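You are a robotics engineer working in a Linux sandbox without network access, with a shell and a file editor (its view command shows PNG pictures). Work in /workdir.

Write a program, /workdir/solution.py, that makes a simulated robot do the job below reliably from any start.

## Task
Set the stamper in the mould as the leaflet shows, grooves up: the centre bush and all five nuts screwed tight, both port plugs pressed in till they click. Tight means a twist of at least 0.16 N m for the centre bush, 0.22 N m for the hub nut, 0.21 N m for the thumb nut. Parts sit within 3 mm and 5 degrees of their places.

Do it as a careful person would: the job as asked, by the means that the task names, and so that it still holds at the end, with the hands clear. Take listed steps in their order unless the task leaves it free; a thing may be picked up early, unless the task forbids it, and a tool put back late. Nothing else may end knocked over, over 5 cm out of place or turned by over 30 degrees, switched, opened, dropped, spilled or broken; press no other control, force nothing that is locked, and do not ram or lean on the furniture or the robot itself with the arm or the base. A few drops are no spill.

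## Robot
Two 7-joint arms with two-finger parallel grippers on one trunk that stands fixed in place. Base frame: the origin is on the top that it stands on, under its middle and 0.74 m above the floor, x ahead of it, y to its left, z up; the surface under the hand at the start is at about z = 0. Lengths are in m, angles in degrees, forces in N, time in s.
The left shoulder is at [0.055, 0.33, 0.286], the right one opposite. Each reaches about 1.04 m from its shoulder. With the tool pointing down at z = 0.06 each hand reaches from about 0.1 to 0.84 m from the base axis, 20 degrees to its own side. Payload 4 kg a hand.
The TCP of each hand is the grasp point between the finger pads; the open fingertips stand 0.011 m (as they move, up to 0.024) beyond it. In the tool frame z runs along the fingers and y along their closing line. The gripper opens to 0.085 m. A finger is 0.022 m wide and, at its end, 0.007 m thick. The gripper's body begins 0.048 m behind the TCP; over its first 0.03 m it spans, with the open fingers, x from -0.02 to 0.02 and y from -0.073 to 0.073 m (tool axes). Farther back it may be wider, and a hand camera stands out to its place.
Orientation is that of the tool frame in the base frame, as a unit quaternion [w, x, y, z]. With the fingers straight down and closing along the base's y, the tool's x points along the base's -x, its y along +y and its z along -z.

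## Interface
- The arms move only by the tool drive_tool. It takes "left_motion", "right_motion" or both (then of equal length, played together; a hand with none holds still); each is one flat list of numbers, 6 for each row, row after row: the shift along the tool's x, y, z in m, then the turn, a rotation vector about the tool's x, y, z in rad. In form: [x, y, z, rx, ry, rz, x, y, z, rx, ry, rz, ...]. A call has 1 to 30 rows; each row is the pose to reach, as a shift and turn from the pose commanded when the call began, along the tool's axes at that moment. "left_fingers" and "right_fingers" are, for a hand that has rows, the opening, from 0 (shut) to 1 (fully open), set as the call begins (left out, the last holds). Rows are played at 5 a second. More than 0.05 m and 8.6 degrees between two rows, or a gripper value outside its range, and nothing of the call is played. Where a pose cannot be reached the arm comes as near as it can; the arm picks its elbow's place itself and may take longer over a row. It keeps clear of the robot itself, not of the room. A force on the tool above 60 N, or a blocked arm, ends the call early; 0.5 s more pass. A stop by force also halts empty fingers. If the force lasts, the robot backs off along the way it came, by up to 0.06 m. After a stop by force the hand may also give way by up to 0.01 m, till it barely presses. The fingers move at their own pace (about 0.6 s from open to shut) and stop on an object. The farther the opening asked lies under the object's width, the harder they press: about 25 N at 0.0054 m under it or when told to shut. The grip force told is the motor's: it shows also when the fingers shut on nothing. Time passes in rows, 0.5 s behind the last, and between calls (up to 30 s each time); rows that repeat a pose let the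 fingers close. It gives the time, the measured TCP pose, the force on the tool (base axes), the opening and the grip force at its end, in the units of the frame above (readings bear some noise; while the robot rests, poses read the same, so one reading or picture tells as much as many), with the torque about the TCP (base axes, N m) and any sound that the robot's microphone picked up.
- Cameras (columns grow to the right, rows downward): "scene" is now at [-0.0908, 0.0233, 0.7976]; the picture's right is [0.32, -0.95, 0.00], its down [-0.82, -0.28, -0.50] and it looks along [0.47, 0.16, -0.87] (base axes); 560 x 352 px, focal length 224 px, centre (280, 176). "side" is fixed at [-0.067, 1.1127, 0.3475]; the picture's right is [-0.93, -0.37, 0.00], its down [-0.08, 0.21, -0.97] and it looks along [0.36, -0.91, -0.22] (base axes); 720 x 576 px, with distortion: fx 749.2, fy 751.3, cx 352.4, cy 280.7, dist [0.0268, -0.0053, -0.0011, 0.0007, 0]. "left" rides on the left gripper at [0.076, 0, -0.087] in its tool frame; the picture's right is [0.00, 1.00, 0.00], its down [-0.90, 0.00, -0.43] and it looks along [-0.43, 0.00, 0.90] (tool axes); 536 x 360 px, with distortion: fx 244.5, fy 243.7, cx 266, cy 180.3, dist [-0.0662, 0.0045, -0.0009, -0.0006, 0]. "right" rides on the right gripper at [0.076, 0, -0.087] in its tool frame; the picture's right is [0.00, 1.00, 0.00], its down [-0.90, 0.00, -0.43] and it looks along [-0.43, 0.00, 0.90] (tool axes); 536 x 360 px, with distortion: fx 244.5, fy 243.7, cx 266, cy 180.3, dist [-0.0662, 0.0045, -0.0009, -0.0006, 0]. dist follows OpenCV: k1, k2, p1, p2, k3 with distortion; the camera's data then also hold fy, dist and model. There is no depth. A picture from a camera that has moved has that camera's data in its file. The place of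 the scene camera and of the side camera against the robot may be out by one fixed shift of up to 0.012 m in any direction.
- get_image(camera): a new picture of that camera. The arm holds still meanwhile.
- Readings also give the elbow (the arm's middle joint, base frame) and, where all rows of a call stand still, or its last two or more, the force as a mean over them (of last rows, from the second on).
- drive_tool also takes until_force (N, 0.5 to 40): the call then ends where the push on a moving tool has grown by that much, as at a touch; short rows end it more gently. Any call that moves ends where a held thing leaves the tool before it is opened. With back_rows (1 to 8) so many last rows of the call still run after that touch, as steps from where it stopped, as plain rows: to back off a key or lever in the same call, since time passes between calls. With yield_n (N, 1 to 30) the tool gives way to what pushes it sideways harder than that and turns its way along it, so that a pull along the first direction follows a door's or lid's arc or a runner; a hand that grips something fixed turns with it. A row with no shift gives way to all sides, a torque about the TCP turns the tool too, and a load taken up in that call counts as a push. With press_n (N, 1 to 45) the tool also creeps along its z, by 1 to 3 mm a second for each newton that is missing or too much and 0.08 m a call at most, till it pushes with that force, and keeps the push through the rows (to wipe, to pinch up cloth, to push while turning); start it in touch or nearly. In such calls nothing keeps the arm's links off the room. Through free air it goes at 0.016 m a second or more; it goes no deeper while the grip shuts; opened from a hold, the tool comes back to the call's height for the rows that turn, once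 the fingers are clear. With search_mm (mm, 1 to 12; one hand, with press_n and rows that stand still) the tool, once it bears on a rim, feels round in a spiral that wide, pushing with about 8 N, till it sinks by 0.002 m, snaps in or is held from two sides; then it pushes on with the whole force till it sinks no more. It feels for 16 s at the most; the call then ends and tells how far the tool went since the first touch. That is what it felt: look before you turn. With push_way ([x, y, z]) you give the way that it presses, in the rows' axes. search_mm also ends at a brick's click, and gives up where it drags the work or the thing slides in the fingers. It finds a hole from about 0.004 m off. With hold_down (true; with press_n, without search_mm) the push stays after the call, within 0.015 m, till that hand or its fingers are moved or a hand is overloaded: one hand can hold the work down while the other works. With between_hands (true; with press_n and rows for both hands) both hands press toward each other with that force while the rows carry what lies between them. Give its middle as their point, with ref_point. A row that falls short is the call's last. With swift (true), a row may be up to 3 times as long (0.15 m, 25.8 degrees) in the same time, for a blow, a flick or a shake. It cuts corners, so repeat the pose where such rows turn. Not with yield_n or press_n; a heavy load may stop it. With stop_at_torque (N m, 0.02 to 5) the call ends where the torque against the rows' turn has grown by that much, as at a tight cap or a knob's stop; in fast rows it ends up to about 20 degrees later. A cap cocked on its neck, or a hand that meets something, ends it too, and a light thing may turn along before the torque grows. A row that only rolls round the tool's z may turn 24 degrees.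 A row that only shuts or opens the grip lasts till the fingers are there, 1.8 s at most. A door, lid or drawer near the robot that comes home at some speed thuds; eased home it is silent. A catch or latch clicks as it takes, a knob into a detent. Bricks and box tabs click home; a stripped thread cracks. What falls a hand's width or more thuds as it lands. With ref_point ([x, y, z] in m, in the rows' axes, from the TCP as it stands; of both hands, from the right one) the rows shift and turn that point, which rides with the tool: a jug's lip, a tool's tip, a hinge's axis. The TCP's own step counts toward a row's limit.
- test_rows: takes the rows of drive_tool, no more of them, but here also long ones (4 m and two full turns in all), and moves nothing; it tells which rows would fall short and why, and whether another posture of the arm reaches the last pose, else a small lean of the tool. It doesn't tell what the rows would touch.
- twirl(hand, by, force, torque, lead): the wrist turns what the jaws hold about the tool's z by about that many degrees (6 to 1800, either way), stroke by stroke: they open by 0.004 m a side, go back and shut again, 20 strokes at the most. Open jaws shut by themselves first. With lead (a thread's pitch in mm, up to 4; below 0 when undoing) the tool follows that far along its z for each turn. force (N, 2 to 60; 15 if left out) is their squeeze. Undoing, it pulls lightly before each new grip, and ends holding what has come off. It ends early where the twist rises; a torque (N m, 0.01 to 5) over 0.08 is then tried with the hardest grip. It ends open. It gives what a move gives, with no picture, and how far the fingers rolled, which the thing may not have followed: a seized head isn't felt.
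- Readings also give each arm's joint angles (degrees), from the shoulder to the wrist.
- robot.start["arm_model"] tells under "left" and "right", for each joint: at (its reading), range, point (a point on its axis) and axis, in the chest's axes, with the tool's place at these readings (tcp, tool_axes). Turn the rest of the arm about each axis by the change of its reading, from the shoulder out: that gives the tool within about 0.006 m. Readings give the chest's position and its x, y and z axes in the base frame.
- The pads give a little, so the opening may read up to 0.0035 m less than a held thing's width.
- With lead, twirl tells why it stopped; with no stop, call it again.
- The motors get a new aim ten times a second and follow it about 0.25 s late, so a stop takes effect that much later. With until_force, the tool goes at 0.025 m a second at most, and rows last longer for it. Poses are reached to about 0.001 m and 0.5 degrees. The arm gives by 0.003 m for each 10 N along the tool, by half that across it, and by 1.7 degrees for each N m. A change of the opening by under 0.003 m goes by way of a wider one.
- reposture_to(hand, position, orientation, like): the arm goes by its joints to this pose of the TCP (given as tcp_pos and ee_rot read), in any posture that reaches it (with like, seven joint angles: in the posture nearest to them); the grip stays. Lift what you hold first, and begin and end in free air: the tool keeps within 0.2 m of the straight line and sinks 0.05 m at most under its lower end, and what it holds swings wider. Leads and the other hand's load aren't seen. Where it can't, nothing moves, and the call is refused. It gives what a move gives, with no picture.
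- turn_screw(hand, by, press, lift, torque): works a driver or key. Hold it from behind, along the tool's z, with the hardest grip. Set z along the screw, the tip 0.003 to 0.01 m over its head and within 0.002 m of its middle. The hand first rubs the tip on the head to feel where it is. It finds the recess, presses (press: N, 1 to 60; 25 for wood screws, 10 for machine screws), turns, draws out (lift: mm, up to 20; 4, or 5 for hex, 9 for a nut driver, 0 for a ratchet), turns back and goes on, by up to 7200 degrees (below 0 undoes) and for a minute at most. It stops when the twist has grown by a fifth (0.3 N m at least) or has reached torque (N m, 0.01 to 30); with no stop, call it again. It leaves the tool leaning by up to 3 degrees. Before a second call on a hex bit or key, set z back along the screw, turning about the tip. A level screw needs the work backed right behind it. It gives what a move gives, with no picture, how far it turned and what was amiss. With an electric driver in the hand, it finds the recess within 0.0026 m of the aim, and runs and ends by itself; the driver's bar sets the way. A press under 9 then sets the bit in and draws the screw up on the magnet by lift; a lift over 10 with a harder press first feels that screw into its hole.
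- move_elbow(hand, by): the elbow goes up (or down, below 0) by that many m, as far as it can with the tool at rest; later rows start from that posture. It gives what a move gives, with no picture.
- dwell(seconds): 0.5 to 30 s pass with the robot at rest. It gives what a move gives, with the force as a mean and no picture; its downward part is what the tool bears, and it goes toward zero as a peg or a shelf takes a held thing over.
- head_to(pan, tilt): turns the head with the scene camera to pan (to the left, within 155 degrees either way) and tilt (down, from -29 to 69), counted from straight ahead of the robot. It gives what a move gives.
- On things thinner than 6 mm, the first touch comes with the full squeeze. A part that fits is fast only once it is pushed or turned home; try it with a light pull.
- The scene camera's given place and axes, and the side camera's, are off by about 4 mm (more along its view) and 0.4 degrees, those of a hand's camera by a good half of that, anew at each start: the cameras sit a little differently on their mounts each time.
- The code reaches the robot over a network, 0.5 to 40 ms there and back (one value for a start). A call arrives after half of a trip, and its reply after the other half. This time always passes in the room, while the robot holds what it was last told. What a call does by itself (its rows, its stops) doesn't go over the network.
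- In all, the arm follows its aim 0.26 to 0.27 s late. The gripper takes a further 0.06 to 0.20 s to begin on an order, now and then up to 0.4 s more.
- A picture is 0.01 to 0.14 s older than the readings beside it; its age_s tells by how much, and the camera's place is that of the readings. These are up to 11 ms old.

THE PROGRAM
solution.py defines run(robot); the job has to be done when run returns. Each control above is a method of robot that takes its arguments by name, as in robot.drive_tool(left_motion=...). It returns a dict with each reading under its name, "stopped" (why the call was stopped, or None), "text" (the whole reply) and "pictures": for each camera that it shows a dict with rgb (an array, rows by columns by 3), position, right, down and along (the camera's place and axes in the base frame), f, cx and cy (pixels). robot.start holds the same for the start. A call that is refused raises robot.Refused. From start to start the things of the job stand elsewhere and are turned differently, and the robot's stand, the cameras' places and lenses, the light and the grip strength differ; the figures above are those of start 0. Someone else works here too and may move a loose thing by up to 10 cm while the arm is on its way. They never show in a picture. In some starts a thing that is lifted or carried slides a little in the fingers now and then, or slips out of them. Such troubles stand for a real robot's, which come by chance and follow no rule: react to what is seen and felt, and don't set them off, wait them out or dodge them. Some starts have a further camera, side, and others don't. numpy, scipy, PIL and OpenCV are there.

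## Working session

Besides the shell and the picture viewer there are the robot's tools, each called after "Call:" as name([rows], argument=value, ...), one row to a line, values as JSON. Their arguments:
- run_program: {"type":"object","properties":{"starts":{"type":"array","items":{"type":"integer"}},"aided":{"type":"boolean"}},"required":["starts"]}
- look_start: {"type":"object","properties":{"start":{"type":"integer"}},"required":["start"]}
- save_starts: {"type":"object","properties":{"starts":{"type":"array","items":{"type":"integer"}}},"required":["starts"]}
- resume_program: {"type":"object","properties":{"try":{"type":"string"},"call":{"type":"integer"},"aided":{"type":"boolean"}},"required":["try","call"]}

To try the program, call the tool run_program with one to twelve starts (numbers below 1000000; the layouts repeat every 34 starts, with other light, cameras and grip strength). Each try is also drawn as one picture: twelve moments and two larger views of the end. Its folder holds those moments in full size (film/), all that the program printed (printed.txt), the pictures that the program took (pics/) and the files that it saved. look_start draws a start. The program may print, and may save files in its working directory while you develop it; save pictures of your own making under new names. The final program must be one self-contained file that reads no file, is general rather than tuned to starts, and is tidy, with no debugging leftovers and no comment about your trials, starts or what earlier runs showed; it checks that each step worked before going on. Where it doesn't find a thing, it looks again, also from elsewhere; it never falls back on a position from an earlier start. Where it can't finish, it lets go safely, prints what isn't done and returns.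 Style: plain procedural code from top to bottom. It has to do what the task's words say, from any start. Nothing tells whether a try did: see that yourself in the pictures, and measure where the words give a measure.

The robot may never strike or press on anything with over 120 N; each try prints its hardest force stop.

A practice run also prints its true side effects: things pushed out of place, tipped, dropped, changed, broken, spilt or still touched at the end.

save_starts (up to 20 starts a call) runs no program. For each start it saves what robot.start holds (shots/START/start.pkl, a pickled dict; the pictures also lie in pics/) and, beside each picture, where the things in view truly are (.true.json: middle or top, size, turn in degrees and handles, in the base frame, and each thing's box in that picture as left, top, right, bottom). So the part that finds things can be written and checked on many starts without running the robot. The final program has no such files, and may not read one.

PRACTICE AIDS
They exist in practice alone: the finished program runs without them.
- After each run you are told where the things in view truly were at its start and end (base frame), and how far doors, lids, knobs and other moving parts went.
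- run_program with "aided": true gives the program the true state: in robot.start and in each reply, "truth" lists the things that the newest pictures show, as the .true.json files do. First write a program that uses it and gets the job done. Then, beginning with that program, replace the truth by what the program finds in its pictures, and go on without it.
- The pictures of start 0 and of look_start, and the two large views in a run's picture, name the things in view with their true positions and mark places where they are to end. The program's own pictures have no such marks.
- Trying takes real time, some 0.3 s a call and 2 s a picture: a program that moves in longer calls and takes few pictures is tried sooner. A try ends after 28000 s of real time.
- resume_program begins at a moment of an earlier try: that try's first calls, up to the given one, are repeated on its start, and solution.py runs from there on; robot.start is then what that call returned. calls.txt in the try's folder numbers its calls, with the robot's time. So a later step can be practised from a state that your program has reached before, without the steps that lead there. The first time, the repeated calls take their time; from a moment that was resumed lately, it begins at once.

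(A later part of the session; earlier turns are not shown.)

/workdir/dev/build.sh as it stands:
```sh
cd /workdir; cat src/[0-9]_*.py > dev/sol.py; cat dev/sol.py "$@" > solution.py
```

```bash
cd /workdir; cat src/3_vision.py
```

```text
# ---------------------------------------------------------------------------------------------
# Pictures
# ---------------------------------------------------------------------------------------------

def ramp(values, zero, one):
    return np.clip((values - zero) / (one - zero), 0, 1)


def colour_maps(smooth):
    """How much each pixel looks like each material, in per cent. The green mat gives the colour balance."""
    level = np.log(smooth + 6)
    red, green, blue = np.moveaxis(level, 2, 0)
    on_mat = (green - red > 0.08) & (green > blue) & (smooth[..., 1] > 50)
    mat = np.median(level[on_mat], 0) if on_mat.mean() > 0.02 else np.log([94, 113, 96])
    red, green, blue = np.moveaxis(level - mat, 2, 0)
    warm, cool, light = red - green - 0.21, blue - green - 0.1, np.max([red, green, blue], 0)
    hue, chroma = angle_of(cool, warm), np.hypot(warm, cool)
    maps = {'mat': ramp(warm, -0.07, -0.13) * ramp(cool, 0.12, 0.04) * ramp(light, -1.3, -0.9),
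            'red': ramp(chroma, 0.3, 0.5) * ramp(abs(hue), 30, 20),
            'blue': ramp(chroma, 0.3, 0.45) * ramp(abs(hue - 128), 42, 30),
            'orange': ramp(chroma, 0.3, 0.45) * ramp(abs(hue + 40), 21, 14),
            'brass': ramp(chroma, 0.25, 0.4) * ramp(abs(hue + 82), 32, 24)}
    grey = (1 - maps['mat']) * ramp(chroma, 0.45, 0.3)
    maps.update(black=grey * ramp(light, 0.2, -0.4), pale=grey * ramp(light, 0.05, 0.35),
                steel=grey * ramp(light, -0.8, -0.4))
    for name, width in (('glint', 11), ('gleam', 23)):
        # A stripe narrower than so many pixels: a highlight or, amid glare, a shade.
        highlight, shade = [cv2.morphologyEx(green, way, np.ones((width, width)))
                            for way in (cv2.MORPH_TOPHAT, cv2.MORPH_BLACKHAT)]
        highlight += shade * maps['steel'] * ramp(green + shade, 0.45, 0.6)
        maps[name] = ramp(cv2.dilate(highlight, np.ones((3, 3))), 0.004 * width, 0.015 * width)
    return {name: (100 * values + 0.5).astype(np.uint8) for name, values in maps.items()}


def edge_map(smooth):
    """At each pixel a complex number: how clear an edge is there (0 to 1), at twice its normal's angle."""
    level = np.sqrt(smooth + 6)
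    slopes = cv2.Scharr(level, -1, 1, 0, scale=1 / 32) + 1j * cv2.Scharr(level, -1, 0, 1, scale=1 / 32)
    strength = (abs(slopes) ** 2).sum(-1)
    floor = 3 * np.median(strength) + 0.5 * cv2.GaussianBlur(strength, (0, 0), 3) + 0.005
    return (slopes ** 2).sum(-1) / (strength + floor)


def make_view(picture, pose):
    """A picture with its camera's pose and the maps that things are matched against."""
    smooth = cv2.GaussianBlur(picture['rgb'].astype(np.float32), (0, 0), 0.7)
    view = dict(picture=picture, pose=pose, smooth=smooth, maps=colour_maps(smooth), edges=edge_map(smooth))
    view['free'] = np.pad(np.ones(np.subtract(smooth.shape[:2], 6), np.uint8), 3)
    return view


def hand_view(hand, picture, gap):
    view = make_view(picture, camera_pose(picture) @ state[hand]['camera error'])
    view['tool'] = tool_pose(picture)
    for piece in hand_pieces(gap)[:8] + [block((-20, 20), (-30, 30), (-50, -70))]:
        corners = project(view, placed(view['tool'], piece[piece[:, 2] > -0.076]))
        cv2.fillConvexPoly(view['free'], cv2.convexHull(corners.round().astype(np.int32)), 0)
    view['free'] = cv2.erode(view['free'], np.ones((5, 5), np.uint8))
    return view


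def snap(hand):
    picture = state['robot'].get_image(camera=hand)['pictures'][hand]
    return hand_view(hand, picture, reading(hand, 'finger_gap'))


def project(view, points):
    """Pixels of points in the base frame."""
    picture = view['picture']
    seen = (points - view['pose'][:3, 3]) @ view['pose'][:3, :3]
    depth = np.maximum(seen[..., 2], 0.5 * length(seen[..., :2]) + 1e-6)
    x, y = seen[..., 0] / depth, seen[..., 1] / depth
    k1, k2, p1, p2 = picture.get('dist', np.zeros(4))[:4]
    square = x * x + y * y
    gain = 1 + square * (k1 + square * k2)
    x, y = (x * gain + 2 * p1 * x * y + p2 * (square + 2 * x * x),
            y * gain + 2 * p2 * x * y + p1 * (square + 2 * y * y))
    return np.stack([picture['f'] * x + picture['cx'], picture.get('fy', picture['f']) * y + picture['cy']], -1)


def sample(image, pixels):
    pixels = (pixels + 0.5).astype(int)
    return image[pixels[..., 1].clip(0, image.shape[0] - 1), pixels[..., 0].clip(0, image.shape[1] - 1)]


# ---------------------------------------------------------------------------------------------
# How the things look: their edges, and places on and beside them whose colour is known
# ---------------------------------------------------------------------------------------------

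def covered(kind, eye, points, grow, behind_too=False):
    """Whether a round part, grown by so many mm, lies between the eye and each point."""
    hit = np.zeros(len(points), bool)
    way = points - eye + 1e-9
    profile = PARTS[kind]['profile']
    for (r0, z0), (r1, z1) in zip(profile, profile[1:]):
        if z1 - z0 > max(0, -2 * grow):
            ends = (np.array([[z0 - grow], [z1 + grow]]) * MM - eye[2]) / way[:, 2]
            near, far = ends.min(0).clip(0), ends.max(0).clip(None, np.inf if behind_too else 1)
            share = (-(way[:, :2] @ eye[:2]) / dot(way[:, :2], way[:, :2])).clip(near, far)
            hit |= (near < far) & (length(eye[:2] + share[:, None] * way[:, :2]) < (min(r0, r1) + grow) * MM)
    return hit


def outline(kind, eye):
    """The edges of a thing that show from the eye, as points with tangents, in its own frame."""
    if kind == 'mould':
        edges = [rectangle(120, 160, PLATE_TOP, 12)]
        edges += [circle(x, y, PLATE_TOP, r, n) for x, y in PORTS.values() for r, n in ((16, 24), (4.7, 10))]
        edges += [circle(x, y, PLATE_TOP, 7.5) for x, y in PILLAR_HOLES]
        if not any(thing['kind'] == 'stamper' and thing['done'] for thing in state['things']):
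            edges += [circle(0, 0, PLATEN_TOP, 86, 48), circle(0, 0, PLATEN_TOP, 15.6)]
        return np.vstack(edges)
    if kind == 'leaflet':
        return line((0, -170, 2), (0, 110, 2), 40)
    if kind in TRAY_SLOTS:
        return rectangle(130, 52, TRAY_TOP, 6)
    if kind == 'ring':
        outer = circle(0, 0, 12, 106, 96)
        lugs = np.vstack([circle(x, y, 12, 13.5, 24) for x, y in STUDS])
        return np.vstack([outer[abs(abs(outer[:, 0]) - abs(outer[:, 1])) > 0.02], circle(0, 0, 12, 88, 72),
                          lugs[length(lugs[:, :2]) > 0.109]] + [circle(x, y, 12, 5.2, 12) for x, y in STUDS])
    profile, bore = PARTS[kind]['profile'], PARTS[kind]['bore']
    edges = [circle(0, 0, z, r, int(np.clip(2 * r, 8, 72))) for r, z in profile]
    if bore:
        edges += [circle(0, 0, z, bore, 16) for z in (0, profile[-1][1])]
    for (r0, z0), (r1, z1) in zip(profile, profile[1:]):
        if z1 - z0 >= 5 and length(eye[:2]) > r0 * MM:
            spread = np.degrees(np.arccos(r0 * MM / length(eye[:2])))
            for a in angle_of(eye[1], eye[0]) + np.array([spread, -spread]):
                edges.append(line((r0 * cos(a), r0 * sin(a), z0), (r1 * cos(a), r1 * sin(a), z1),
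                                  int((z1 - z0) / 4)))
    edges = np.vstack(edges)
    return edges[~covered(kind, eye, edges[:, :3], -0.05)]


@functools.lru_cache
def innards(kind):
    """Points well within a round part."""
    profile = PARTS[kind]['profile']
    return np.vstack([circle(0, 0, z, 0.75 * r0, 6)[:, :3] for (r0, z0), (_, z1) in zip(profile, profile[1:])
                      for z in np.arange(z0 + 2, z1 - 1, max(4, (z1 - z0) / 9))])


def streaks(kind):
    """Lengthwise streaks within a rod, as points with tangents, and the same past both its ends."""
    within = np.c_[innards(kind), np.tile([0, 0, 1], (len(innards(kind)), 1))]
    past, half = within.copy(), height_of(kind) / 2
    past[:, 2] = half + 0.6 * (within[:, 2] - half) + np.sign(within[:, 2] - half) * (half + 0.003)
    return within, past


def probes(kind, eye):
    """Groups of points in a thing's frame: (points, material, weight). The weights add up to 1 at best."""
    if kind == 'mould':
        return ([(circle(x, y, PLATE_TOP, 10, 8), colour, 0.25) for colour, (x, y) in PORTS.items()]
                + [(rectangle(110, 150, PLATE_TOP, 30), 'mat', -0.5), (rectangle(135, 175, 14, 30), 'mat', 0.5)])
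    if kind == 'leaflet':
        return [(line((x, -170, z), (x, 110, z), 20), colour, 0.5) for x, z, colour in ((-6, 0, 'mat'), (4, 6, 'pale'))]
    if kind in TRAY_SLOTS:
        part, *_ = TRAY_SLOTS[kind][0]
        row = np.vstack([circle(x, y, z + 14, 5, 4) for _, x, y, z in TRAY_SLOTS[kind][:4]])
        return [(rectangle(124, 46, TRAY_TOP, 18), 'pale', 0.5), (rectangle(138, 60, TRAY_TOP, 18), 'pale', -0.5),
                (rectangle(138, 60, 14, 30), 'mat', 0.2), (row, PARTS[part]['colour'], 0.3)]
    if kind == 'ring':
        return [(circle(0, 0, 10, 97, 32), 'orange', 0.6),
                (np.vstack([circle(x * 1.04, y * 1.04, 10, 6, 4) for x, y in STUDS]), 'orange', 0.4)]
    if kind == 'stamper':
        return [(circle(0, 0, 1, 93, 32), 'mat', -1), (circle(0, 0, 1, 107, 32), 'mat', 0.6),
                (circle(0, 0, 1, 65, 16), 'steel', 0.4)]
    colour = PARTS[kind]['colour']
    if kind in RODS:
        return [(line((0, 0, 4), (0, 0, height_of(kind) / MM - 4), 18), colour, 1)]
    middle = np.array([0, 0, height_of(kind) / 2])
    across = unit(np.cross(eye - middle, [1e-3, 0, 1]))
    upward = unit(np.cross(across, eye - middle))
    a, b = grid(*[np.arange(-0.06, 0.06, 0.004)] * 2)
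    points = middle + a[:, None] * across + b[:, None] * upward
    beside = points[covered(kind, eye, points, 5, True) & ~covered(kind, eye, points, 1.5, True)]
    return [(innards(kind), colour, 1), (beside, colour, -1)]


# ---------------------------------------------------------------------------------------------
# Matching things to pictures
# ---------------------------------------------------------------------------------------------

def scenery(*without):
    """What may bear or hide a thing: the relief with and without the wide parts, which overhang."""
    wide = [thing for thing in state['things'] if thing['kind'] in WIDE]
    return relief([0], *without, keep_out=False) + relief([0], *without, *wide, keep_out=False)


def blocked(scene, points):
    under_top, under_floor = [height_at(heights, points) - points[..., 2] for heights in scene]
    return (under_floor > 0.001) | (abs(under_top - 0.004) < 0.003)


def model_of(thing):
    """A thing as it is matched: its kind, and the scenery round it."""
    return thing['kind'], scenery(thing)


def eye_in(view, pose):
    return placed(inverse(pose), view['pose'][:3, 3])[0]


def in_sight(view, scene, points):
    """Whether the scenery leaves the line of sight to each point clear."""
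    rays = points[:, None] + unit(view['pose'][:3, 3] - points)[:, None] * np.arange(0.003, 0.12, 0.004)[:, None]
    return ~blocked(scene, rays).any(1)


def unhidden(view, scene, pose, points):
    return points[in_sight(view, scene, placed(pose, points[:, :3]))]


def edges_shown(view, model, pose):
    return unhidden(view, model[1], pose, outline(model[0], eye_in(view, pose)))


def edge_pixels(view, pose, edges):
    """Where the edges lie in the base frame and in the picture, and their normals in the picture."""
    points = placed(pose, edges[:, :3])
    pixels = project(view, points)
    tangents = unit(project(view, points + 1e-4 * rotated(pose, edges[:, 3:])) - pixels)
    return points, pixels, tangents[..., ::-1] * [1, -1]


def colour_score(views, model, poses, typical):
    """For each of a stack of poses near the typical one, how well the colours fit the thing there."""
    score = 0
    for same in zip(*[probes(model[0], eye_in(view, typical)) for view in views]):
        total = count = 0
        for view, (points, colour, weight) in zip(views, same):
            shown = unhidden(view, model[1], typical, points) if weight == 1 else points
            pixels = project(view, placed(poses, shown[:, :3]))
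            free = sample(view['free'], pixels)
            total += weight / 100 * (sample(view['maps'][colour], pixels) * free).sum(-1) / max(len(shown), 6)
            count += free.sum(-1) / max(len(shown), 6)
        score += total / np.maximum(count, 0.6)
    return score


def edge_score(views, model, poses, typical, lines=None):
    """For each of a stack of poses near the typical one, how well the thing's edges, or other lines, show there."""
    total = count = 0
    for view in views:
        edges = edges_shown(view, model, typical) if lines is None else unhidden(view, model[1], typical, lines)
        _, pixels, normals = edge_pixels(view, poses, edges)
        free = sample(view['free'], pixels)
        total += ((sample(view['edges'], pixels) * (normals @ [1, -1j]) ** 2).real * free).sum(-1)
        count += free.sum(-1)
    return total / (count + 6)


def likeness(views, model, poses, typical):
    """Polished steel has no colour of its own; lying, it shines in streaks that run its length and no farther."""
    kind, edges = model[0], edge_score(views, model, poses, typical)
    if kind not in RODS:
        return 0.7 * edges + 0.3 * colour_score(views, model, poses, typical)
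    if not is_lying(kind, typical):
        return edges
    within, past = [edge_score(views, model, poses, typical, lines) for lines in streaks(kind)]
    shine = np.minimum(1, 0.4 + colour_score(views, model, poses, typical))
    return shine * (0.7 * edges + 0.8 * within - 0.6 * np.maximum(past, 0))


def measure_edges(view, model, pose, reach):
    """Seeks each edge of the thing across itself, so many pixels either way.

    Gives the points found, how their pixels move with them, how far off they are, and how many
    points were in view.
    """
    points, pixels, normals = edge_pixels(view, pose, edges_shown(view, model, pose))
    if not len(points):
        return points, points, np.zeros(0), 0
    steps = np.arange(-reach - 0.5, reach + 0.51, 0.25)
    spots = (pixels[:, None] + normals[:, None] * steps[:, None]).astype(np.float32)
    colours = cv2.remap(view['smooth'], spots[..., 0], spots[..., 1], cv2.INTER_CUBIC)
    slope, steps = length(colours[:, 4:] - colours[:, :-4]), steps[2:-2]
    before, here, after = slope[:, :-2], slope[:, 1:-1], slope[:, 2:]
    peaks = here * ((here >= before) & (here > after)) * sample(view['free'], spots[:, 3:-3])
    best = np.arange(len(points)), np.argmax(peaks * np.exp(-(steps[1:-1] / reach) ** 2), 1)
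    bend = np.minimum(before[best] - 2 * here[best] + after[best], -1e-6)
    offsets = steps[1:-1][best[1]] + 0.125 * (before[best] - after[best]) / bend
    in_view = sample(view['free'], pixels) > 0
    found = in_view & (peaks[best] > 4)
    moves = np.stack([dot(project(view, points + step) - pixels, normals) for step in 1e-5 * np.eye(3)], 1) / 1e-5
    return points[found], moves[found], offsets[found], in_view.sum()


def sensitivity(frame, points, moves):
    """How the edges move in the picture as the points shift along and turn about a frame's axes."""
    return np.c_[moves @ frame[:3, :3], np.cross(points - frame[:3, 3], moves) @ frame[:3, :3]]


def robust_step(matrix, offsets, spread, so_far, scale):
    """The step that best explains the offsets, heedless of strays, given how far it is likely to go."""
    matrix, weights = matrix * spread, 1 / (1 + (offsets / (3 * scale)) ** 2)
    for _ in range(6):
        step = np.linalg.solve((matrix.T * weights) @ matrix + np.eye(len(spread)),
                               (matrix.T * weights) @ offsets - so_far / (spread + 1e-12))
        weights = 1 / (1 + ((offsets - matrix @ step) / scale) ** 2) ** 2
    return step * spread


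def match(views, model, pose, spread, frame=None):
    """Lays a thing on what the pictures show near a pose: by trial first, then edge on edge.

    spread tells how far it may be out, along (mm) and about (degrees) the axes of the frame.
    Gives the pose and how good the match is, from 0 to 1.
    """
    if frame is None:
        frame = shift(*placed(pose, [0, 0, height_of(model[0]) / 2 if model[0] in PARTS else 0])[0])
    spread, start = np.r_[np.multiply(spread[:3], MM), np.radians(spread[3:])], inverse(frame) @ pose
    best = np.zeros((1, 6))
    for width, steps in zip((1, 0.5, 0.25, 0.12), np.random.default_rng(0).standard_normal((4, 400, 6))):
        steps = np.vstack([best, np.resize(best, steps.shape) + width * steps])
        poses = frame @ nudge(steps * spread) @ start
        scores = likeness(views, model, poses, poses[0]) - 0.006 * dot(steps, steps * (spread > 0))
        best = steps[np.argsort(-scores)[:10]]
    total = best[0] * spread
    for reach in (3, 2, 1.5, 1.5):
        pose = frame @ nudge(total) @ start
        points, moves, offsets, in_view = zip(*[measure_edges(view, model, pose, reach) for view in views])
        matrix, offsets = sensitivity(frame, np.vstack(points), np.vstack(moves)), np.concatenate(offsets)
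        step = robust_step(matrix, offsets, spread, total, reach / 2)
        total += step
    pose = frame @ nudge(total) @ start
    fit = (abs(offsets - matrix @ step) < 0.7).sum() / (sum(in_view) + 6)
    return pose, 0.3 * fit + likeness(views, model, pose, pose)


def calibrate(views, model, mould):
    """Finds how a hand's camera sits on its mount, and the mould, from views of it from all round."""
    spread = np.array([20, 20, 0, 0, 0, 50, 5, 5, 5, 8, 8, 8]) * MM
    cameras, start, total = [view['pose'] for view in views], mould, np.zeros(12)
    for reach in (10, 8, 6, 4, 3, 2, 1.5, 1.5):
        found = [measure_edges(view, model, mould, reach) for view in views]
        matrix = np.vstack([np.c_[sensitivity(mould, points, moves), -sensitivity(view['pose'], points, moves)]
                            for view, (points, moves, _, _) in zip(views, found)])
        offsets = np.concatenate([offsets for _, _, offsets, _ in found])
        step = robust_step(matrix, offsets, spread, total, reach / 2)
        total += step
        mould = start @ nudge(total[:6])
        for view, camera in zip(views, cameras):
            view['pose'] = camera @ nudge(total[6:])
    fit = (abs(offsets - matrix @ step) < 0.7).sum() / max(sum(count for *_, count in found), 200)
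    return nudge(total[6:]), mould, fit


def showing(views, scene, points):
    """The views that show some of the points: the most of them and from the nearest first."""
    worth = [(shows(view, scene, points) / length(points - view['pose'][:3, 3])).sum() for view in views]
    return [views[i] for i in np.argsort(worth)[::-1] if worth[i] > 0]


def tiles_of(spots, size, sorts=0):
    """The spots' indices in groups of neighbours of one level and one sort."""
    keys = np.c_[spots / [size, size, 0.005], np.broadcast_to(sorts, len(spots))]
    tiles = np.unique(np.round(keys), axis=0, return_inverse=True)[1].ravel()
    return [np.flatnonzero(tiles == tile) for tile in np.unique(tiles)]


def best_first(found):
    return sorted(found, key=lambda entry: -entry[1])


def shows(view, scene, points, margin=0):
    """Whether each point shows in the view, by so many pixels within its free field."""
    shown = sample(cv2.erode(view['free'], np.ones((2 * margin + 1,) * 2)), project(view, points)) > 0
    shown[shown] = in_sight(view, scene, points[shown])
    return shown


def coloured(views, scene, points, colour):
    """Whether that colour is at or next to each point in a fair share of the views that show it."""
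    hue = count = 0
    for view in views:
        shown = shows(view, scene, points)
        hue += shown / 100 * sample(cv2.dilate(view['maps'][colour], np.ones((7, 7))), project(view, points))
        count += shown
    return hue > 0.5 * np.maximum(count, 1.6)


def grain_at(views, scene, points, blur):
    """At each point a complex number: how well the edges round it run one way, at twice that way's yaw."""
    grain = count = 0
    for view in views:
        shown, pixels = shows(view, scene, points), project(view, points)
        real, imaginary = [sample(cv2.GaussianBlur(edges, (0, 0), blur), pixels)
                           for edges in (view['edges'].real, view['edges'].imag)]
        ahead = unit(project(view, points + [MM, 0, 0]) - pixels) @ [1, 1j]
        grain -= shown * (real - 1j * imaginary) * ahead ** 2
        count += shown
    return grain / np.maximum(count, 1.3)


def sweep_large(views, thing, stations, yaws, spread):
    """The likeliest poses of a large flat thing, turned at one of the stations, each with its match, best first."""
    model, found = model_of(thing), []
    for tile in tiles_of(stations[:, :3, 3] * [1, 1, 0.25], 0.12):
        near = showing(views, model[1], stations[tile, :3, 3].mean(0) + circle(0, 0, 30, 110)[:, :3])
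        if near:
            poses = np.concatenate(stations[tile] @ turn('z', yaws)[:, None])
            scores = colour_score(near[:3], model, poses, poses[len(tile) // 2])
            found += [(poses[i], scores[i], near[:5]) for i in np.argsort(-scores)[:2]]
    return best_first(match(near, model, pose, spread) for pose, _, near in best_first(found)[:6])


def sweep_wide(views, part, spots):
    """The likeliest poses of the stamper or the ring: level at any height or, once lost, aslant on the relief."""
    kind, spread = part['kind'], (8, 8, 8, 6, 6, 4)
    yaws = np.arange(0, 90 if kind == 'ring' else 1, 8)
    level = np.concatenate([above(shift(*spots.T), z) for z in np.arange(0.005, 0.09, 0.02)])
    found = sweep_large(views, part, level, yaws, spread)
    if 'last seen' in part and len(spots):
        heights, = relief([0.006], part, keep_out=False)
        underside = np.vstack([circle(0, 0, 0, r, r // 2)[:, :3] for r in range(94, PARTS[kind]['bore'] + 5, -12)])
        slopes = turn('x', np.arange(-40, 41, 5))[:, None] @ turn('y', np.arange(-40, 41, 5))
        aslant = []
        for poses in shift(*spots.T)[:, None] @ np.concatenate(slopes):
            lifts = -headroom(heights, poses, underside)
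            aslant.append(above(poses[lifts.argmin()], lifts.min()))
        found += sweep_large(views, part, np.array(aslant), yaws, spread)
    return best_first(found)


def resting_poses(kind):
    """The ways that a small part can rest with its middle over the origin: upright, upside down, lying."""
    height = height_of(kind)
    lying = shift(z=radius_of(kind)) @ turn('z', np.arange(0, 360, 10 if height > 0.06 else 20)) @ turn('y', 90)
    return np.concatenate([[np.eye(4), shift(z=height) @ turn('y', 180)], lying @ shift(z=-height / 2)])


def laid_on(heights, kind, spots, yaws):
    """Poses in which a part that points that way, its middle over a spot, bears on the relief with both halves.

    Gives a stack for each slope at which it can.
    """
    height, (radii, levels) = height_of(kind), np.multiply(PARTS[kind]['profile'], MM).T
    along = np.linspace(0, height, 32)
    keel = np.c_[np.interp(along, levels, radii), 0 * along, along]
    slopes = turn('y', np.arange(30, 151, 10)) @ shift(z=-height / 2)
    poses = shift(*spots.T[:2]) @ turn('z', yaws) @ slopes[:, None]
    lifts = np.array([-headroom(heights, poses, half) for half in np.split(keel, 2)])
    steady = np.ptp(lifts, axis=0) < 0.07 * height
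    return [stack[able] for stack, able in zip(above(poses, lifts.max(0)), steady) if able.any()]


def seats_of(kind):
    """Where a part of that kind may stand in a hole or on a peg, in the mould and in the trays."""
    seats = [(state['mould'], *place, PARTS[kind]['levels'][1]) for part, place in STEPS if part == kind]
    seats += [(tray, *slot) for tray in state['things'] for part, *slot in TRAY_SLOTS.get(tray['kind'], [])
              if part == kind and tray['pose'] is not None]
    return [thing['pose'] @ shift(*np.multiply(place, MM)) for thing, *place in seats]


def match_resting(views, model, pose):
    """Matches a part that may lie anyhow near the pose, but not sunk into the bench, nor be a stud."""
    level = model[0] in RODS and abs(tilt_of(pose) - 90) < 3
    pose, score = match(views, model, pose, (3, 3, 0.7, 1, 1, 6) if level else (3, 3, 4, 6, 6, 6))
    if model[0] in TWO_WAY and tilt_of(pose) > 90:
        pose = pose @ shift(z=height_of(model[0])) @ turn('y', 180)
    studs = placed(state['mould']['pose'], np.pad(STUDS, ((0, 0), (0, 1))) * MM)
    if model[0] == 'pin' and not is_lying('pin', pose) and length((studs - pose[:3, 3])[:, :2]).min() < 0.006:
        score = 0
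    return pose, score - ramp(placed(pose, np.vstack(pieces(model[0])))[:, 2].min(), -0.003, -0.02)


def vacant(part, points):
    """Whether each point is clear of the part's twins, and of the places where it was sought by hand in vain."""
    taken = [middle_of(other) for other in state['things']
             if other['kind'] == part['kind'] and other is not part and other['pose'] is not None]
    taken = np.reshape(taken + part['not at'], (-1, 3))
    return (length((points[..., None, :] - taken)[..., :2]) > max(0.015, 1.7 * radius_of(part['kind']))).all(-1)


def likely_poses(views, model, heights, spots):
    """Stacks of like poses in which a small part may rest on the relief at the spots, going by colour or grain."""
    kind, scene = model
    spots, ways = np.c_[spots[:, :2], height_at(heights, spots)], (0, 180)[kind in TWO_WAY:]
    levels = min(radius_of(kind), height_of(kind) / 2) + np.arange(0, 0.25 * height_of(kind), 0.007)
    if kind not in RODS:
        spots = spots[np.any([coloured(views, scene, spots + [0, 0, z], PARTS[kind]['colour']) for z in levels], 0)]
        for tile in tiles_of(spots, 0.04):
            lying = [laid_on(heights, kind, spots[tile], yaw + way) for yaw in range(0, 180, 20) for way in ways]
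            yield sum(lying, list(shift(*spots[tile].T) @ resting_poses(kind)[:2, None]))
        return
    for tile in tiles_of(spots, 0.06):
        yield [shift(*spots[tile].T)]
    grains = np.array([grain_at(views, scene, spots + [0, 0, z], 1.5 + 300 * radius_of(kind)) for z in levels])
    grain = np.take_along_axis(grains, abs(grains).argmax(0)[None], 0)[0]
    spots, yaws = spots[abs(grain) > 0.25], np.angle(grain[abs(grain) > 0.25], deg=True) / 2
    for tile in tiles_of(spots, 0.06, yaws / 30):
        yield sum([laid_on(heights, kind, spots[tile], yaws[tile] + way) for way in ways], [])


def sweep_small(views, part, spots):
    """The likeliest poses of a small part on whatever lies at the spots, each with its match, best first."""
    model = kind, (top, floor) = model_of(part)
    spots, found = spots[vacant(part, spots)], []
    overhung = height_at(widened(top - floor, height_of(kind) / 2), spots) > 0
    for heights, area in ((top, spots), (floor, spots[overhung])):
        for stacks in filter(len, likely_poses(views, model, heights, area)):
            near = showing(views, model[1], placed(stacks[0], [0, 0, height_of(kind) / 2])[:, 0])[:4] or views[:1]
            scores = [likeness(near, model, poses, poses[len(poses) // 2]) for poses in stacks]
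            found += best_first((poses[score.argmax()], score.max()) for poses, score in zip(stacks, scores))[:3]
    seats = [seat for seat in seats_of(kind) if (length(spots[:, :2] - seat[:2, 3]) < 0.004).any()]
    return best_first(match_resting(showing(views, model[1], placed(pose, innards(kind)))[:4] or views, model, pose)
                      for pose in [pose for pose, _ in best_first(found)[:10]] + seats)
```

```bash
cd /workdir; cat dev/t5.py; echo ------; cat dev/t12.py; echo -----; cat dev/h_base.py; echo -----; cat dev/x2.py
```

```text
# survey offline from the saved views of a run
from off import *
import cProfile,pstats
for run in sys.argv[1:]:
    reset(); fs=sorted(glob.glob('/workdir/runs/%s/v*.pkl'%run)); ds=[pickle.load(open(f,'rb')) for f in fs]
    err={d['hand']:d['err'] for d in ds}; V=[]
    for f,d in zip(fs,ds):
        if d['tag']: break
        d['picture']['rgb']=cv2.imdecode(d['png'],1)[...,::-1].copy(); state[d['hand']]['camera error']=err[d['hand']]; V.append(hand_view(d['hand'],d['picture'],d['gap']))
    state['mould']['pose']=d['things'][0]['pose']; T=sum([d['truth'] or [] for d in ds[:len(V)]],[])
    state['leaflet']=add_thing('leaflet',state['mould']['pose']@shift(x=.16)); sol.scan=lambda *a:None; t=time.time()
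    pr=cProfile.Profile(); pr.enable() if len(sys.argv)==2 else 0; survey(V); pr.disable()
    print(run,len(V),'views %.0f s'%(time.time()-t),' | '.join(f"{p['kind']} {terr(T,p['kind'],p['pose']) if p['pose'] is not None else None}" for p in {q['kind']:q for q in state['things']}.values() if p['kind'] in NAMES and p['kind'] not in('sleeve','pillar')))
    if len(sys.argv)==2: pstats.Stats(pr).sort_stats('cumtime').print_stats(22)
    L=inverse(state['mould']['pose'])@state['leaflet']['pose']; print('   leaflet %.0f %.1f'%(L[0,3]*1000,yaw_of(L)),'stock',[round(float(stock_score(V,[p for p in state['things'] if p.get('tray') is t][:4],t['pose']@turn('z',a))),2) for t in state['things'] if t['kind'] in TRAY_SLOTS for a in (0,180)])
------
from eps import *
from lay import dry,seat_of
sol.lower=lambda *a,**k:'t'; sol.rise=lambda *a,**k:None
def gl(hand,goal,*a,**k): state['stroke']=goal[:3,3]-state[hand]['pose'][:3,3]
sol.glide=gl
for name,k,w,fs,st in episodes(['022_start13'],['red plug']):
    if name.endswith('847'): break
V,part,T=load(k,fs); part['pose']=sweep_part(V,part,aim(V),.04)[0][0]
for h in HANDS: state[h]['parked']=True
print(middle_of(part),part['pose'][:3,2],state['mould']['pose'][:3,3])
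for n in range(4):
    t=time.time()
    r=dry(part,seat_of(*STEPS[-2])); print(r,time.time()-t)
    if 'NONE' not in r: break
    if not drag(part): print(' NODRAG'); break
    s=state['stroke']; ac=unit(np.cross(part['pose'][:3,2],[0,0,1]))*is_lying(k,part['pose']); s=s-ac*(s@ac)/2; part['pose']=shift(*s)@part['pose']; print((s[:2]*1000).round(),time.time()-t)
-----

# ---- dev harness ----
import time, pickle, traceback
np.set_printoptions(precision=1,suppress=True,linewidth=200)
LOG=open('log.txt','w'); RD=open('rd.txt','w'); T0=time.time(); DEV={'n':0,'truth':None,'t':{}}
def log(*a): print('%4d %4d'%(state.get('readings',{}).get('clock',0),time.time()-T0),*a,file=LOG,flush=True)
def short(s):
    for a,b in (("the force on the tool changed by as much as was asked; the commanded pose now lies on the row's line, as far along as the tool got",'TOUCH'),('; the commanded pose is now the measured one',' =M'),('it sank and bears again, or is held from two sides','SANK'),('hand out of reach, approached as far as the arm can','OOR'),('tool went since the first touch','went'),('the twist at the wrist rose to the torque asked for','TORQUE')): s=s.replace(a,b)
    return s
def extra(r): return short(' | '.join(l for l in r['text'].split('\n') if l and not l.startswith(('left_','right_','chest','head pan','clock','left joints','right joints','stops so','truth'))))
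class Spy:
    def __init__(s,r): s._r=r; s.start=r.start; s.Refused=r.Refused; DEV['truth']=r.start.get('truth')
    def __getattr__(s,n):
        def f(**k):
            t=time.time()
            if t-T0>DEV.get('limit',400): raise TimeoutError('dev limit')
            try: r=getattr(s._r,n)(**k)
            except s.Refused as e: log('REFUSED',n,e); raise
            DEV['n']+=1; d=DEV['t'].setdefault(n,[0,0]); d[0]+=1; d[1]+=time.time()-t
            if 'left_joint angles' in r:
                h=k.get('hand') or ('left' if 'left_motion' in k else 'right')
                print(DEV['n'],'%.1f'%r['clock'],n[:6],h[0],'<'.join(f.name for f in traceback.extract_stack()[-2:-6:-1] if f.name not in('g','drive')),'p',np.round(np.array(r[h+'_tcp_pos'])*1000,1).tolist(),'F',r[h+'_wrist_force'],'M',r[h+'_moment'],'gap %.1f'%(r[h+'_finger_gap']*1000),'J',[round(x) for x in r[h+'_joint angles']],short(str(r['stopped'] or ''))[:40],file=RD,flush=True)
            if n=='get_image': DEV['truth']=r.get('truth')
            elif n=='test_rows':
                if any('fall short' in x for x in r): log('   test:',[str(v)[:130] for x,v in r.items() if 'fall short' in x])
            elif extra(r): log('   ! #%d'%DEV['n'],extra(r)[:330])
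            return r
        return f
def brief(h): return f"p={position_of(h)*1000} F={reading(h,'wrist_force')} M={np.round(reading(h,'moment')*100)} gap={reading(h,'finger_gap')*1000:.1f} g={reading(h,'grip_force')}"
def pstr(P): return 'None' if P is None else f"{P[:3,3]*1000} tilt {tilt_of(P):.1f} yaw {yaw_of(P):.1f}"
NAMES={'bush':'centre bush','stamper':'nickel stamper','hub nut':'hub nut','pin':'centre pin','sleeve':'spacer sleeve','ring':'clamp ring','thumb nut':'thumb nut','pillar':'guide pillar','red plug':'red port plug','blue plug':'blue port plug'}
def true_near(kind,p):
    T=[t for t in DEV['truth'] or [] if t['name']==NAMES.get(kind)]
    return min(T,key=lambda t:length(np.array(t['centre'])-p)) if T else None
def tstr(kind,p):
    t=true_near(kind,p); return 'no truth' if t is None else f"T={np.array(t['centre'])*1000} yaw {t['yaw']} tilt {t['tilt']}"
_snap=snap
def snap(hand):
    v=_snap(hand); p={k:x for k,x in v['picture'].items() if k!='rgb'}
    pickle.dump(dict(hand=hand,picture=p,png=cv2.imencode('.png',v['picture']['rgb'][...,::-1])[1],err=state[hand]['camera error'],gap=float(reading(hand,'finger_gap')),truth=DEV['truth'],tag=DEV.get('tag'),things=[dict(t) for t in state['things']],load=state[hand]['load'],by=[f.name for f in traceback.extract_stack()[-6:-1]]),open('v%04d.pkl'%DEV['n'],'wb'))
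    return v
-----
# full job with logging
def terr(k,P):
    if P is None: return 'None'
    if k not in NAMES: return pstr(P)
    c=middle_of(dict(kind=k,pose=P)); t=true_near(k,c)
    return f"c={c*1000} tilt {tilt_of(P):.0f}"+('' if t is None else f"/{t['tilt']} err={(c-t['centre'])*1000}")
import sys
_match=match
def match(views,model,pose,spread,frame=None):
    P,sc=_match(views,model,pose,spread,frame); by=sys._getframe(1).f_code.co_name
    by=by.replace('sight_below','pick_up')
    if by in('pick_up','measure_grip','glance','examine'):
        o=''
        if by=='measure_grip':
            a,b=inverse(frame)@pose,inverse(frame)@P; o=f"d={(middle_of(dict(kind=model[0],pose=b))-middle_of(dict(kind=model[0],pose=a)))*1000} {angle_between(a,b):.1f}deg"
        log(f"  {by} #{DEV['n']} {sc:.2f}",terr(model[0],P),o)
    return P,sc
def spy(name,before=None,after=None):
    f=globals()[name]
    def g(*a,**k):
        if before: log(name,before(*a,**k))
        r=f(*a,**k)
        if after and (r or name!='reach_for'): log(' '+name,'->',after(r,*a,**k))
        return r
    globals()[name]=g
spy('find_mould',None,lambda r:pstr(state['mould']['pose']))
spy('scan',None,lambda r,s,d,v:f'{len(v)} views')
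spy('sweep_part',None,lambda r,v,p,c,rad:f"{p['kind']} #{DEV['n']} "+(terr(p['kind'],r[0][0])+' '+' '.join('%.2f/%.0f/%.0f'%(f,tilt_of(P),length(P[:2,3]-r[0][0][:2,3])*1000) for P,f in r[:5]) if r else 'nothing'))
spy('find_trays',None,lambda r,v:[pstr(t['pose']) for t in state['things'] if t['kind'] in TRAY_SLOTS])
spy('examine',None,lambda r,p,g:f"{r} {terr(p['kind'],p['pose'])}")
spy('seek',lambda p:p['kind'],lambda r,p:r)
spy('reach_for',None,lambda r,p,g,c:f"{r} {to_polar(r,state[r]['pose'])[1:]} cramped={c} span={p['gaps'][0]*1000:.0f} to {g[0,:3,3]*1000}" if r else None)
spy('pick_up',None,lambda r,h,p:f"{r} {brief(h)}")
spy('let_go',lambda h:f"foot={held_pose(h)[2,3]*1000:.1f} {brief(h)}")
spy('drag',lambda p:terr(p['kind'],p['pose']),lambda r,*a:r)
spy('uncover',None,lambda r,*a:r)
spy('put',None,lambda r,*a:r)
spy('screw_tight',None,lambda r,*a:r)
spy('press_home',None,lambda r,*a:f"{r} clicks {state['clicks']}")
_rise=rise
def rise(hand,by,**k):
    if sys._getframe(1).f_code.co_name in('put','press_home','drag'): log('  before rise',brief(hand))
    return _rise(hand,by,**k)
_install=install
def install(part,place):
    if part['kind'] not in DEV.get('only',PARTS): return
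    DEV['tag']=part['kind']; log('=====',part['kind'],place)
    PARTS['thumb nut'].update(thread=(1.25,.21),levels=(83,79,71))
    if DEV.get('quick') and part['kind']=='thumb nut' and not (place==STUDS[1] and state['mould']['pose'][1,3]<-.25): PARTS['thumb nut'].pop('thread',None); PARTS['thumb nut']['levels']=(83,79,79)
    try: _install(part,place)
    except RuntimeError as e:
        log('FAILED',e); part['done']=True
        if 'arm cannot' in str(e) or part['kind'] in ('bush','stamper','hub nut','sleeve','ring'): raise
        if any(state[h]['load'] for h in HANDS): raise

_drive=drive; RNG=np.random.default_rng()
def drive(hand,poses,gap=None,**o):
    L=state[hand]['load']
    if L and sys._getframe(1).f_code.co_name=='travel' and len(poses)>5:
        L['tried']=L.get('tried',0)+1
        if RNG.random()<DEV.get('drop',{}).get(L['kind'],0)+1-L['tried']:
            k=RNG.integers(2,len(poses)-1); _drive(hand,poses[:k]); L['dropped']=1; log('DROP',L['kind'],held_pose(hand)[:3,3]*1000); _drive(hand,poses[k:k+3],L['gaps'][0]+(.03 if L['kind']=='ring' else .008)); rise(hand,.06); set_fingers(hand,0)
            return 'the held thing left the tool'
    return _drive(hand,poses,gap,**o)
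_move=move
def move(part,goals,depth):
    if part.pop('dropped',0) and RNG.random()<DEV.get('drag',0) and drag(part): part['sure']=False; return None
    return _move(part,goals,depth)
_come_over=come_over
def come_over(part,tips,gap,over):
    global HANDS
    if DEV.get('force') and part['kind']=='thumb nut' and length(tips[:2]-[.278,-.352])<.02: HANDS=DEV.setdefault('forced',(HANDS[RNG.integers(2)],))
    try: r=_come_over(part,tips,gap,over); log('  over',r[0],reading(r[0],'joint angles')); return r
    finally: HANDS=('left','right')
exp=run
def run(robot):
    try: exp(Spy(robot))
    except Exception: log(traceback.format_exc())
    log({k:(v[0],round(v[1])) for k,v in DEV['t'].items()})
```

```bash
cd /workdir; sh dev/build.sh; ls runs | tail -25; cd dev; cat off.py | head -50; cat eps.py; cat lay.py; (timeout 500 python3 t5.py 024_start35 024_start48 2>&1 | tail)
```

```text
022_start17
022_start18
022_start21
022_start8
023_start22
023_start23
023_start24
023_start27
023_start28
023_start29
023_start30
023_start31
023_start33
023_start34
023_start41
023_start54
024_start35
024_start37
024_start38
024_start42
024_start48
024_start56
024_start59
024_start65
024_start66
import sys,pickle,glob,json,time; sys.path.insert(0,'/workdir/dev')
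from sol import *
import sol, geo
np.set_printoptions(precision=2,suppress=True,linewidth=200)
def reset():
    state.clear(); state['things']=[]; state['mould']=add_thing('mould')
    for h in HANDS: state[h]={'shoulder':np.array([.06,.33*SIDE[h],.286]),'camera error':np.eye(4),'load':None}
    for h in HANDS: state[h]['pose']=from_polar(h,[.42,105*SIDE[h],.28,0,0,0])
def draw(view,items,sc=2,crop=None,mask=True):
    im=view['picture']['rgb'][...,::-1].copy()
    if mask: im[cv2.morphologyEx(view['free'],cv2.MORPH_GRADIENT,np.ones((2,2)))>0]=(255,128,0)
    im=cv2.resize(im,None,fx=sc,fy=sc,interpolation=cv2.INTER_CUBIC)
    for i,(kind,pose) in enumerate(items):
        for u in project(view,placed(pose,outline(kind,eye_in(view,pose))[:,:3])): cv2.circle(im,tuple(int(v) for v in ((u+.5)*sc-.5)*16),16,[(0,255,0),(255,0,255),(0,255,255)][i%3],-1,cv2.LINE_AA,4)
    if crop is not None:
        c,r=crop; im=cv2.getRectSubPix(im,(int(2*r*sc),int(2*r*sc)),(float(c[0]*sc),float(c[1]*sc)))
    return im
def tile(ims,n,f='/tmp/m.png'):
    h=max(i.shape[0] for i in ims); w=max(i.shape[1] for i in ims); W=np.zeros((h*-(-len(ims)//n),w*n,3),np.uint8)
    for k,i in enumerate(ims): W[h*(k//n):h*(k//n)+i.shape[0],w*(k%n):w*(k%n)+i.shape[1]]=i
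    cv2.imwrite(f,W)
reset()
def lv(f,things=True):
    d=pickle.load(open(f,'rb')); d['picture']['rgb']=cv2.imdecode(d['png'],1)[...,::-1].copy(); state[d['hand']]['camera error']=d['err']
    if things: state['things']=[{'sure':False,'done':False,'tray':None,'missed at':[],'not at':[]}|t for t in d['things']]; state['mould']=state['things'][0]
    v=hand_view(d['hand'],d['picture'],d['gap']); v['d']=d; return v
NAMES={'bush':'centre bush','stamper':'nickel stamper','hub nut':'hub nut','pin':'centre pin','sleeve':'spacer sleeve','ring':'clamp ring','thumb nut':'thumb nut','pillar':'guide pillar','red plug':'red port plug','blue plug':'blue port plug'}
def terr(T,k,P):
    c=middle_of(dict(kind=k,pose=P)); T=[t for t in T if t['name']==NAMES[k]]
    if not T: return f'{c*1000} tilt {tilt_of(P):.0f}'
    t=min(T,key=lambda t:length(t['centre']-c)); return f"{np.round((c-t['centre'])*1000,1)} tilt {tilt_of(P):.0f}/{t['tilt']}"
# seek episodes from logged runs: (run, kind, 'scan'|'examine', files, centre, radius)
from off import *
import re,os
def episodes(prefixes,kinds=None):
    for run in sorted(sum([glob.glob('/workdir/runs/'+a+'*') for a in prefixes],[])):
        F={int(f[-8:-4]):f for f in glob.glob(run+'/v*.pkl')}; by={}
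        def who(n):
            if n not in by: by[n]=pickle.load(open(F[n],'rb'))['by']
            return by[n]
        nv=0; st=0
        for l in open(run+'/log.txt'):
            if re.search(r' seek [a-z]',l): st=0
            m=re.search(r'scan -> (\d+)',l)
            if m: nv=int(m[1]); st+=1
            m=re.search(r'sweep_part -> (.*) #(\d+)',l)
            if m and int(l.split()[0])>135:
                k,n=m[1],int(m[2]); w='scan' if nv else 'examine'
                if not kinds or k in kinds:
                    fs=[]
                    for i in sorted(F)[::-1]:
                        if i<=n and w in who(i): fs.append(F[i])
                        if len(fs)==(nv or 3): break
                    yield os.path.basename(run).replace('_start',':')+':%d'%n,k,w,fs[::-1],st
                nv=0
def load(k,fs):
    V=[lv(f) for f in fs]; part=next((t for t in state['things'] if t['kind']==k and not t.get('done')),None) or add_thing(k); part['pose']=None
    T=[t for t in V[-1]['d']['truth'] if t['name']==NAMES[k]]
    others=[middle_of(t) for t in state['things'] if t['kind']==k and t['pose'] is not None]
    T=[t for t in T if all(length(t['centre']-o)>.015 for o in others)]
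    return V,part,T
def aim(V):
    # the point that the views of an examine look at
    A=np.zeros((3,3)); b=np.zeros(3)
    for v in V:
        d=rotated(v['tool'],np.array([-sin(23),0,cos(23)])); M=np.eye(3)-np.outer(d,d); A+=M; b+=M@v['pose'][:3,3]
    return np.linalg.solve(A,b)
if __name__=='__main__':
  o=dict(a.split('=') for a in sys.argv[1:] if '=' in a)
  for j,(name,k,w,fs,st) in enumerate(e for e in episodes([a for a in sys.argv[1:] if '=' not in a],o['k'].replace('_',' ').split(',') if 'k' in o else None) if e[2].startswith(o.get('w',''))):
    if 'h' in o and j%2!=int(o['h']): continue
    if st>int(o.get('st',2)) and w=='scan' or not fs: continue
    V,part,T=load(k,fs); t=time.time()
    if w=='scan' and 'last seen' not in part: continue
    c=aim(V) if w=='examine' else part['last seen']; r=.04 if w=='examine' else (.13,.28,1.3,1.3)[st-1]
    near=min([length(x['centre'][:2]-c[:2]) for x in T]+[9])
    if st>int(o.get('st',2)) and w=='scan' or near>r and j//2%int(o.get('skip',1)): continue
    R=sweep_part(V,part,c,r)
    def e(P): return min([length(x['centre']-middle_of(dict(kind=k,pose=P))) for x in T]+[9])*1000
    print(name,k,w[:2],'IN ' if near<r else 'out',' '.join(('T%.2f'%s if e(P)<6 else 'n%.2f'%s if e(P)<30 else '%.2f'%s).replace('0.','.') for P,s in R[:int(o.get('n',5))]),'%.0fs'%(time.time()-t),flush=True)
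from off import *
import os
def mould_of(s):
    f='/workdir/dev/moulds.pkl'; D=pickle.load(open(f,'rb')) if os.path.exists(f) else {}
    if s not in D:
        reset(); p=pickle.load(open(f'/workdir/shots/{s}/start.pkl','rb'))['pictures']['scene']; v=make_view(p,camera_pose(p))
        spots=np.column_stack(grid(np.arange(0.2,0.6,0.012),np.arange(-0.55,0.55,0.012),0))
        D[s]=sweep_large([v],state['mould'],shift(*spots.T),np.arange(-24,25,6),(8,8,0,0,0,3))[0]; pickle.dump(D,open(f,'wb'))
    return D[s]
def layout(s):
    M,sc=mould_of(s); reset(); T=json.load(open(f'/workdir/shots/{s}/pics/000_scene.true.json'))['things']
    M=shift(round((M[0,3]-.01)/.05)*.05+.01,round((M[1,3]-.03)/.05)*.05+.03); state['mould']['pose']=M; P={}
    for t in T:
        k=[a for a,b in NAMES.items() if b==t['name']][0]; c=t['centre']
        th=add_thing(k,shift(*c)@turn('z',t['yaw'])@turn('y',t['tilt'])@shift(z=-height_of(k)/2)); P.setdefault(k,[]).append(th)
    state['things']+=[dict(kind='sleeve tray',pose=P['sleeve'][1]['pose']@shift(0,-.025,-.0265)),dict(kind='nut tray',pose=P['thumb nut'][2]['pose']@shift(0,-.025,-.026))]
    for k in('ring','stamper'): p=P[k][0]['pose']; add_thing(k+' stand',shift(*p[:2,3])@turn('z',(yaw_of(p)+45)%90-45))
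    for h in HANDS: state[h]['parked']=True
    return P
def fake_travel(hand,goal,gap=None,then=()):
    if not routes(hand,state[hand]['pose'],goal,gap or .03,state[hand]['load']): return False
    state[hand].update(pose=goal,parked=False); o=OTHER[hand]; state[o].update(parked=True,pose=from_polar(o,[.42,100*SIDE[o],.25,0,0,0])); state['then']=then; return True
sol.travel=fake_travel
def dry(part,seat):
    o=''; goals=like_poses(part['kind'],seat)
    for _ in range(4):
        for cramped,targets in ((c,t) for c in (False,True) for t in itertools.chain([goals],stopovers(part,goals))):
            h=reach_for(part,targets,cramped)
            if h: break
        else: return o+'NONE'
        pick,place=state['then'][0][0],state['then'][2][0]; o+=f"{h[0].upper() if cramped else h[0]}{'e' if part['gaps'][0]!=PARTS[part['kind']]['width']*MM else ''}{180-tilt_of(pick):.0f}"
        part['pose']=place@part['in hand']; state[h]['pose']=above(place,.06)
        if targets is goals: return o
        o+=f'/{180-tilt_of(place):.0f}>'
    return o+'LOOP'
def seat_of(k,pl,i=1): return state['mould']['pose']@shift(pl[0]*MM,pl[1]*MM,PARTS[k]['levels'][i]*MM)
if __name__=='__main__':
  for s in map(int,sys.argv[1:]):
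    P=layout(s); t0=time.time(); o=f"{s} {state['mould']['pose'][:2,3]} {mould_of(s)[1]:.2f}"; last=None
    for k,pl in STEPS[:-1]:
        part=P[k].pop(); r=dry(part,seat_of(k,pl)); part['pose']=seat_of(k,pl,2)
        sp=PARTS[k]; H=part['pose']
        for tips,gap in [(placed(H,[0,0,(sp['zone'][0]+3.5)*MM])[0],sp['width']*MM)]*('thread' in sp)+[(placed(H,[-sp['bore']*MM,0,height_of(k)])[0],0)]*('thread' in sp or k=='pin' or 'plug' in k):
            try: h,p=come_over(part,tips,gap,.035); sl=posture(h,p[None])[0][0]; o+=f' {k}{pl}{h[0]}{sl:.1f}'*int(sl<5)
            except RuntimeError: o+=f' {k}{pl}:NOOVER'
        if len(r)>3 or r[0].isupper() or int(r[1:])>24: o+=f' {k}:{r}'
    print(o,round(time.time()-t0),'s',flush=True)
024_start35 18 views 55 s pin [ 0.6 -0.6 -0. ] tilt 0/0 | thumb nut [-0.  -0.9 -0. ] tilt 0/0 | ring [-0.  -0.6  0.7] tilt 0/0 | stamper [ 0.2 -0.8 -0.6] tilt 0/0 | bush [ 0.7 -0.3  0. ] tilt 1/0 | hub nut [ 0.5 -0.4  0.4] tilt 2/0 | red plug [ 0.4 -1.  -0.2] tilt 2/0 | blue plug [ 316.28 -450.79   17.  ] tilt 0
   leaflet 227 -0.7 stock [0.96, -0.02, 0.97, 0.0]
024_start48 18 views 57 s pin [ 0.7  0.3 -0. ] tilt 0/0 | thumb nut [ 1.2 -0.1  0. ] tilt 0/0 | ring [ 0.7 -0.4  0.3] tilt 0/0 | stamper [ 0.5 -0.4 -0.2] tilt 0/0 | bush [ 0.4 -0.   0.2] tilt 0/0 | hub nut [ 0.6 -0.2  0.1] tilt 1/0 | red plug [ 0.6  0.4 -0.6] tilt 1/0 | blue plug [ 153.19 -474.46   16.6 ] tilt 1
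   leaflet 222 3.9 stock [0.86, -0.01, 0.99, 0.0]
```

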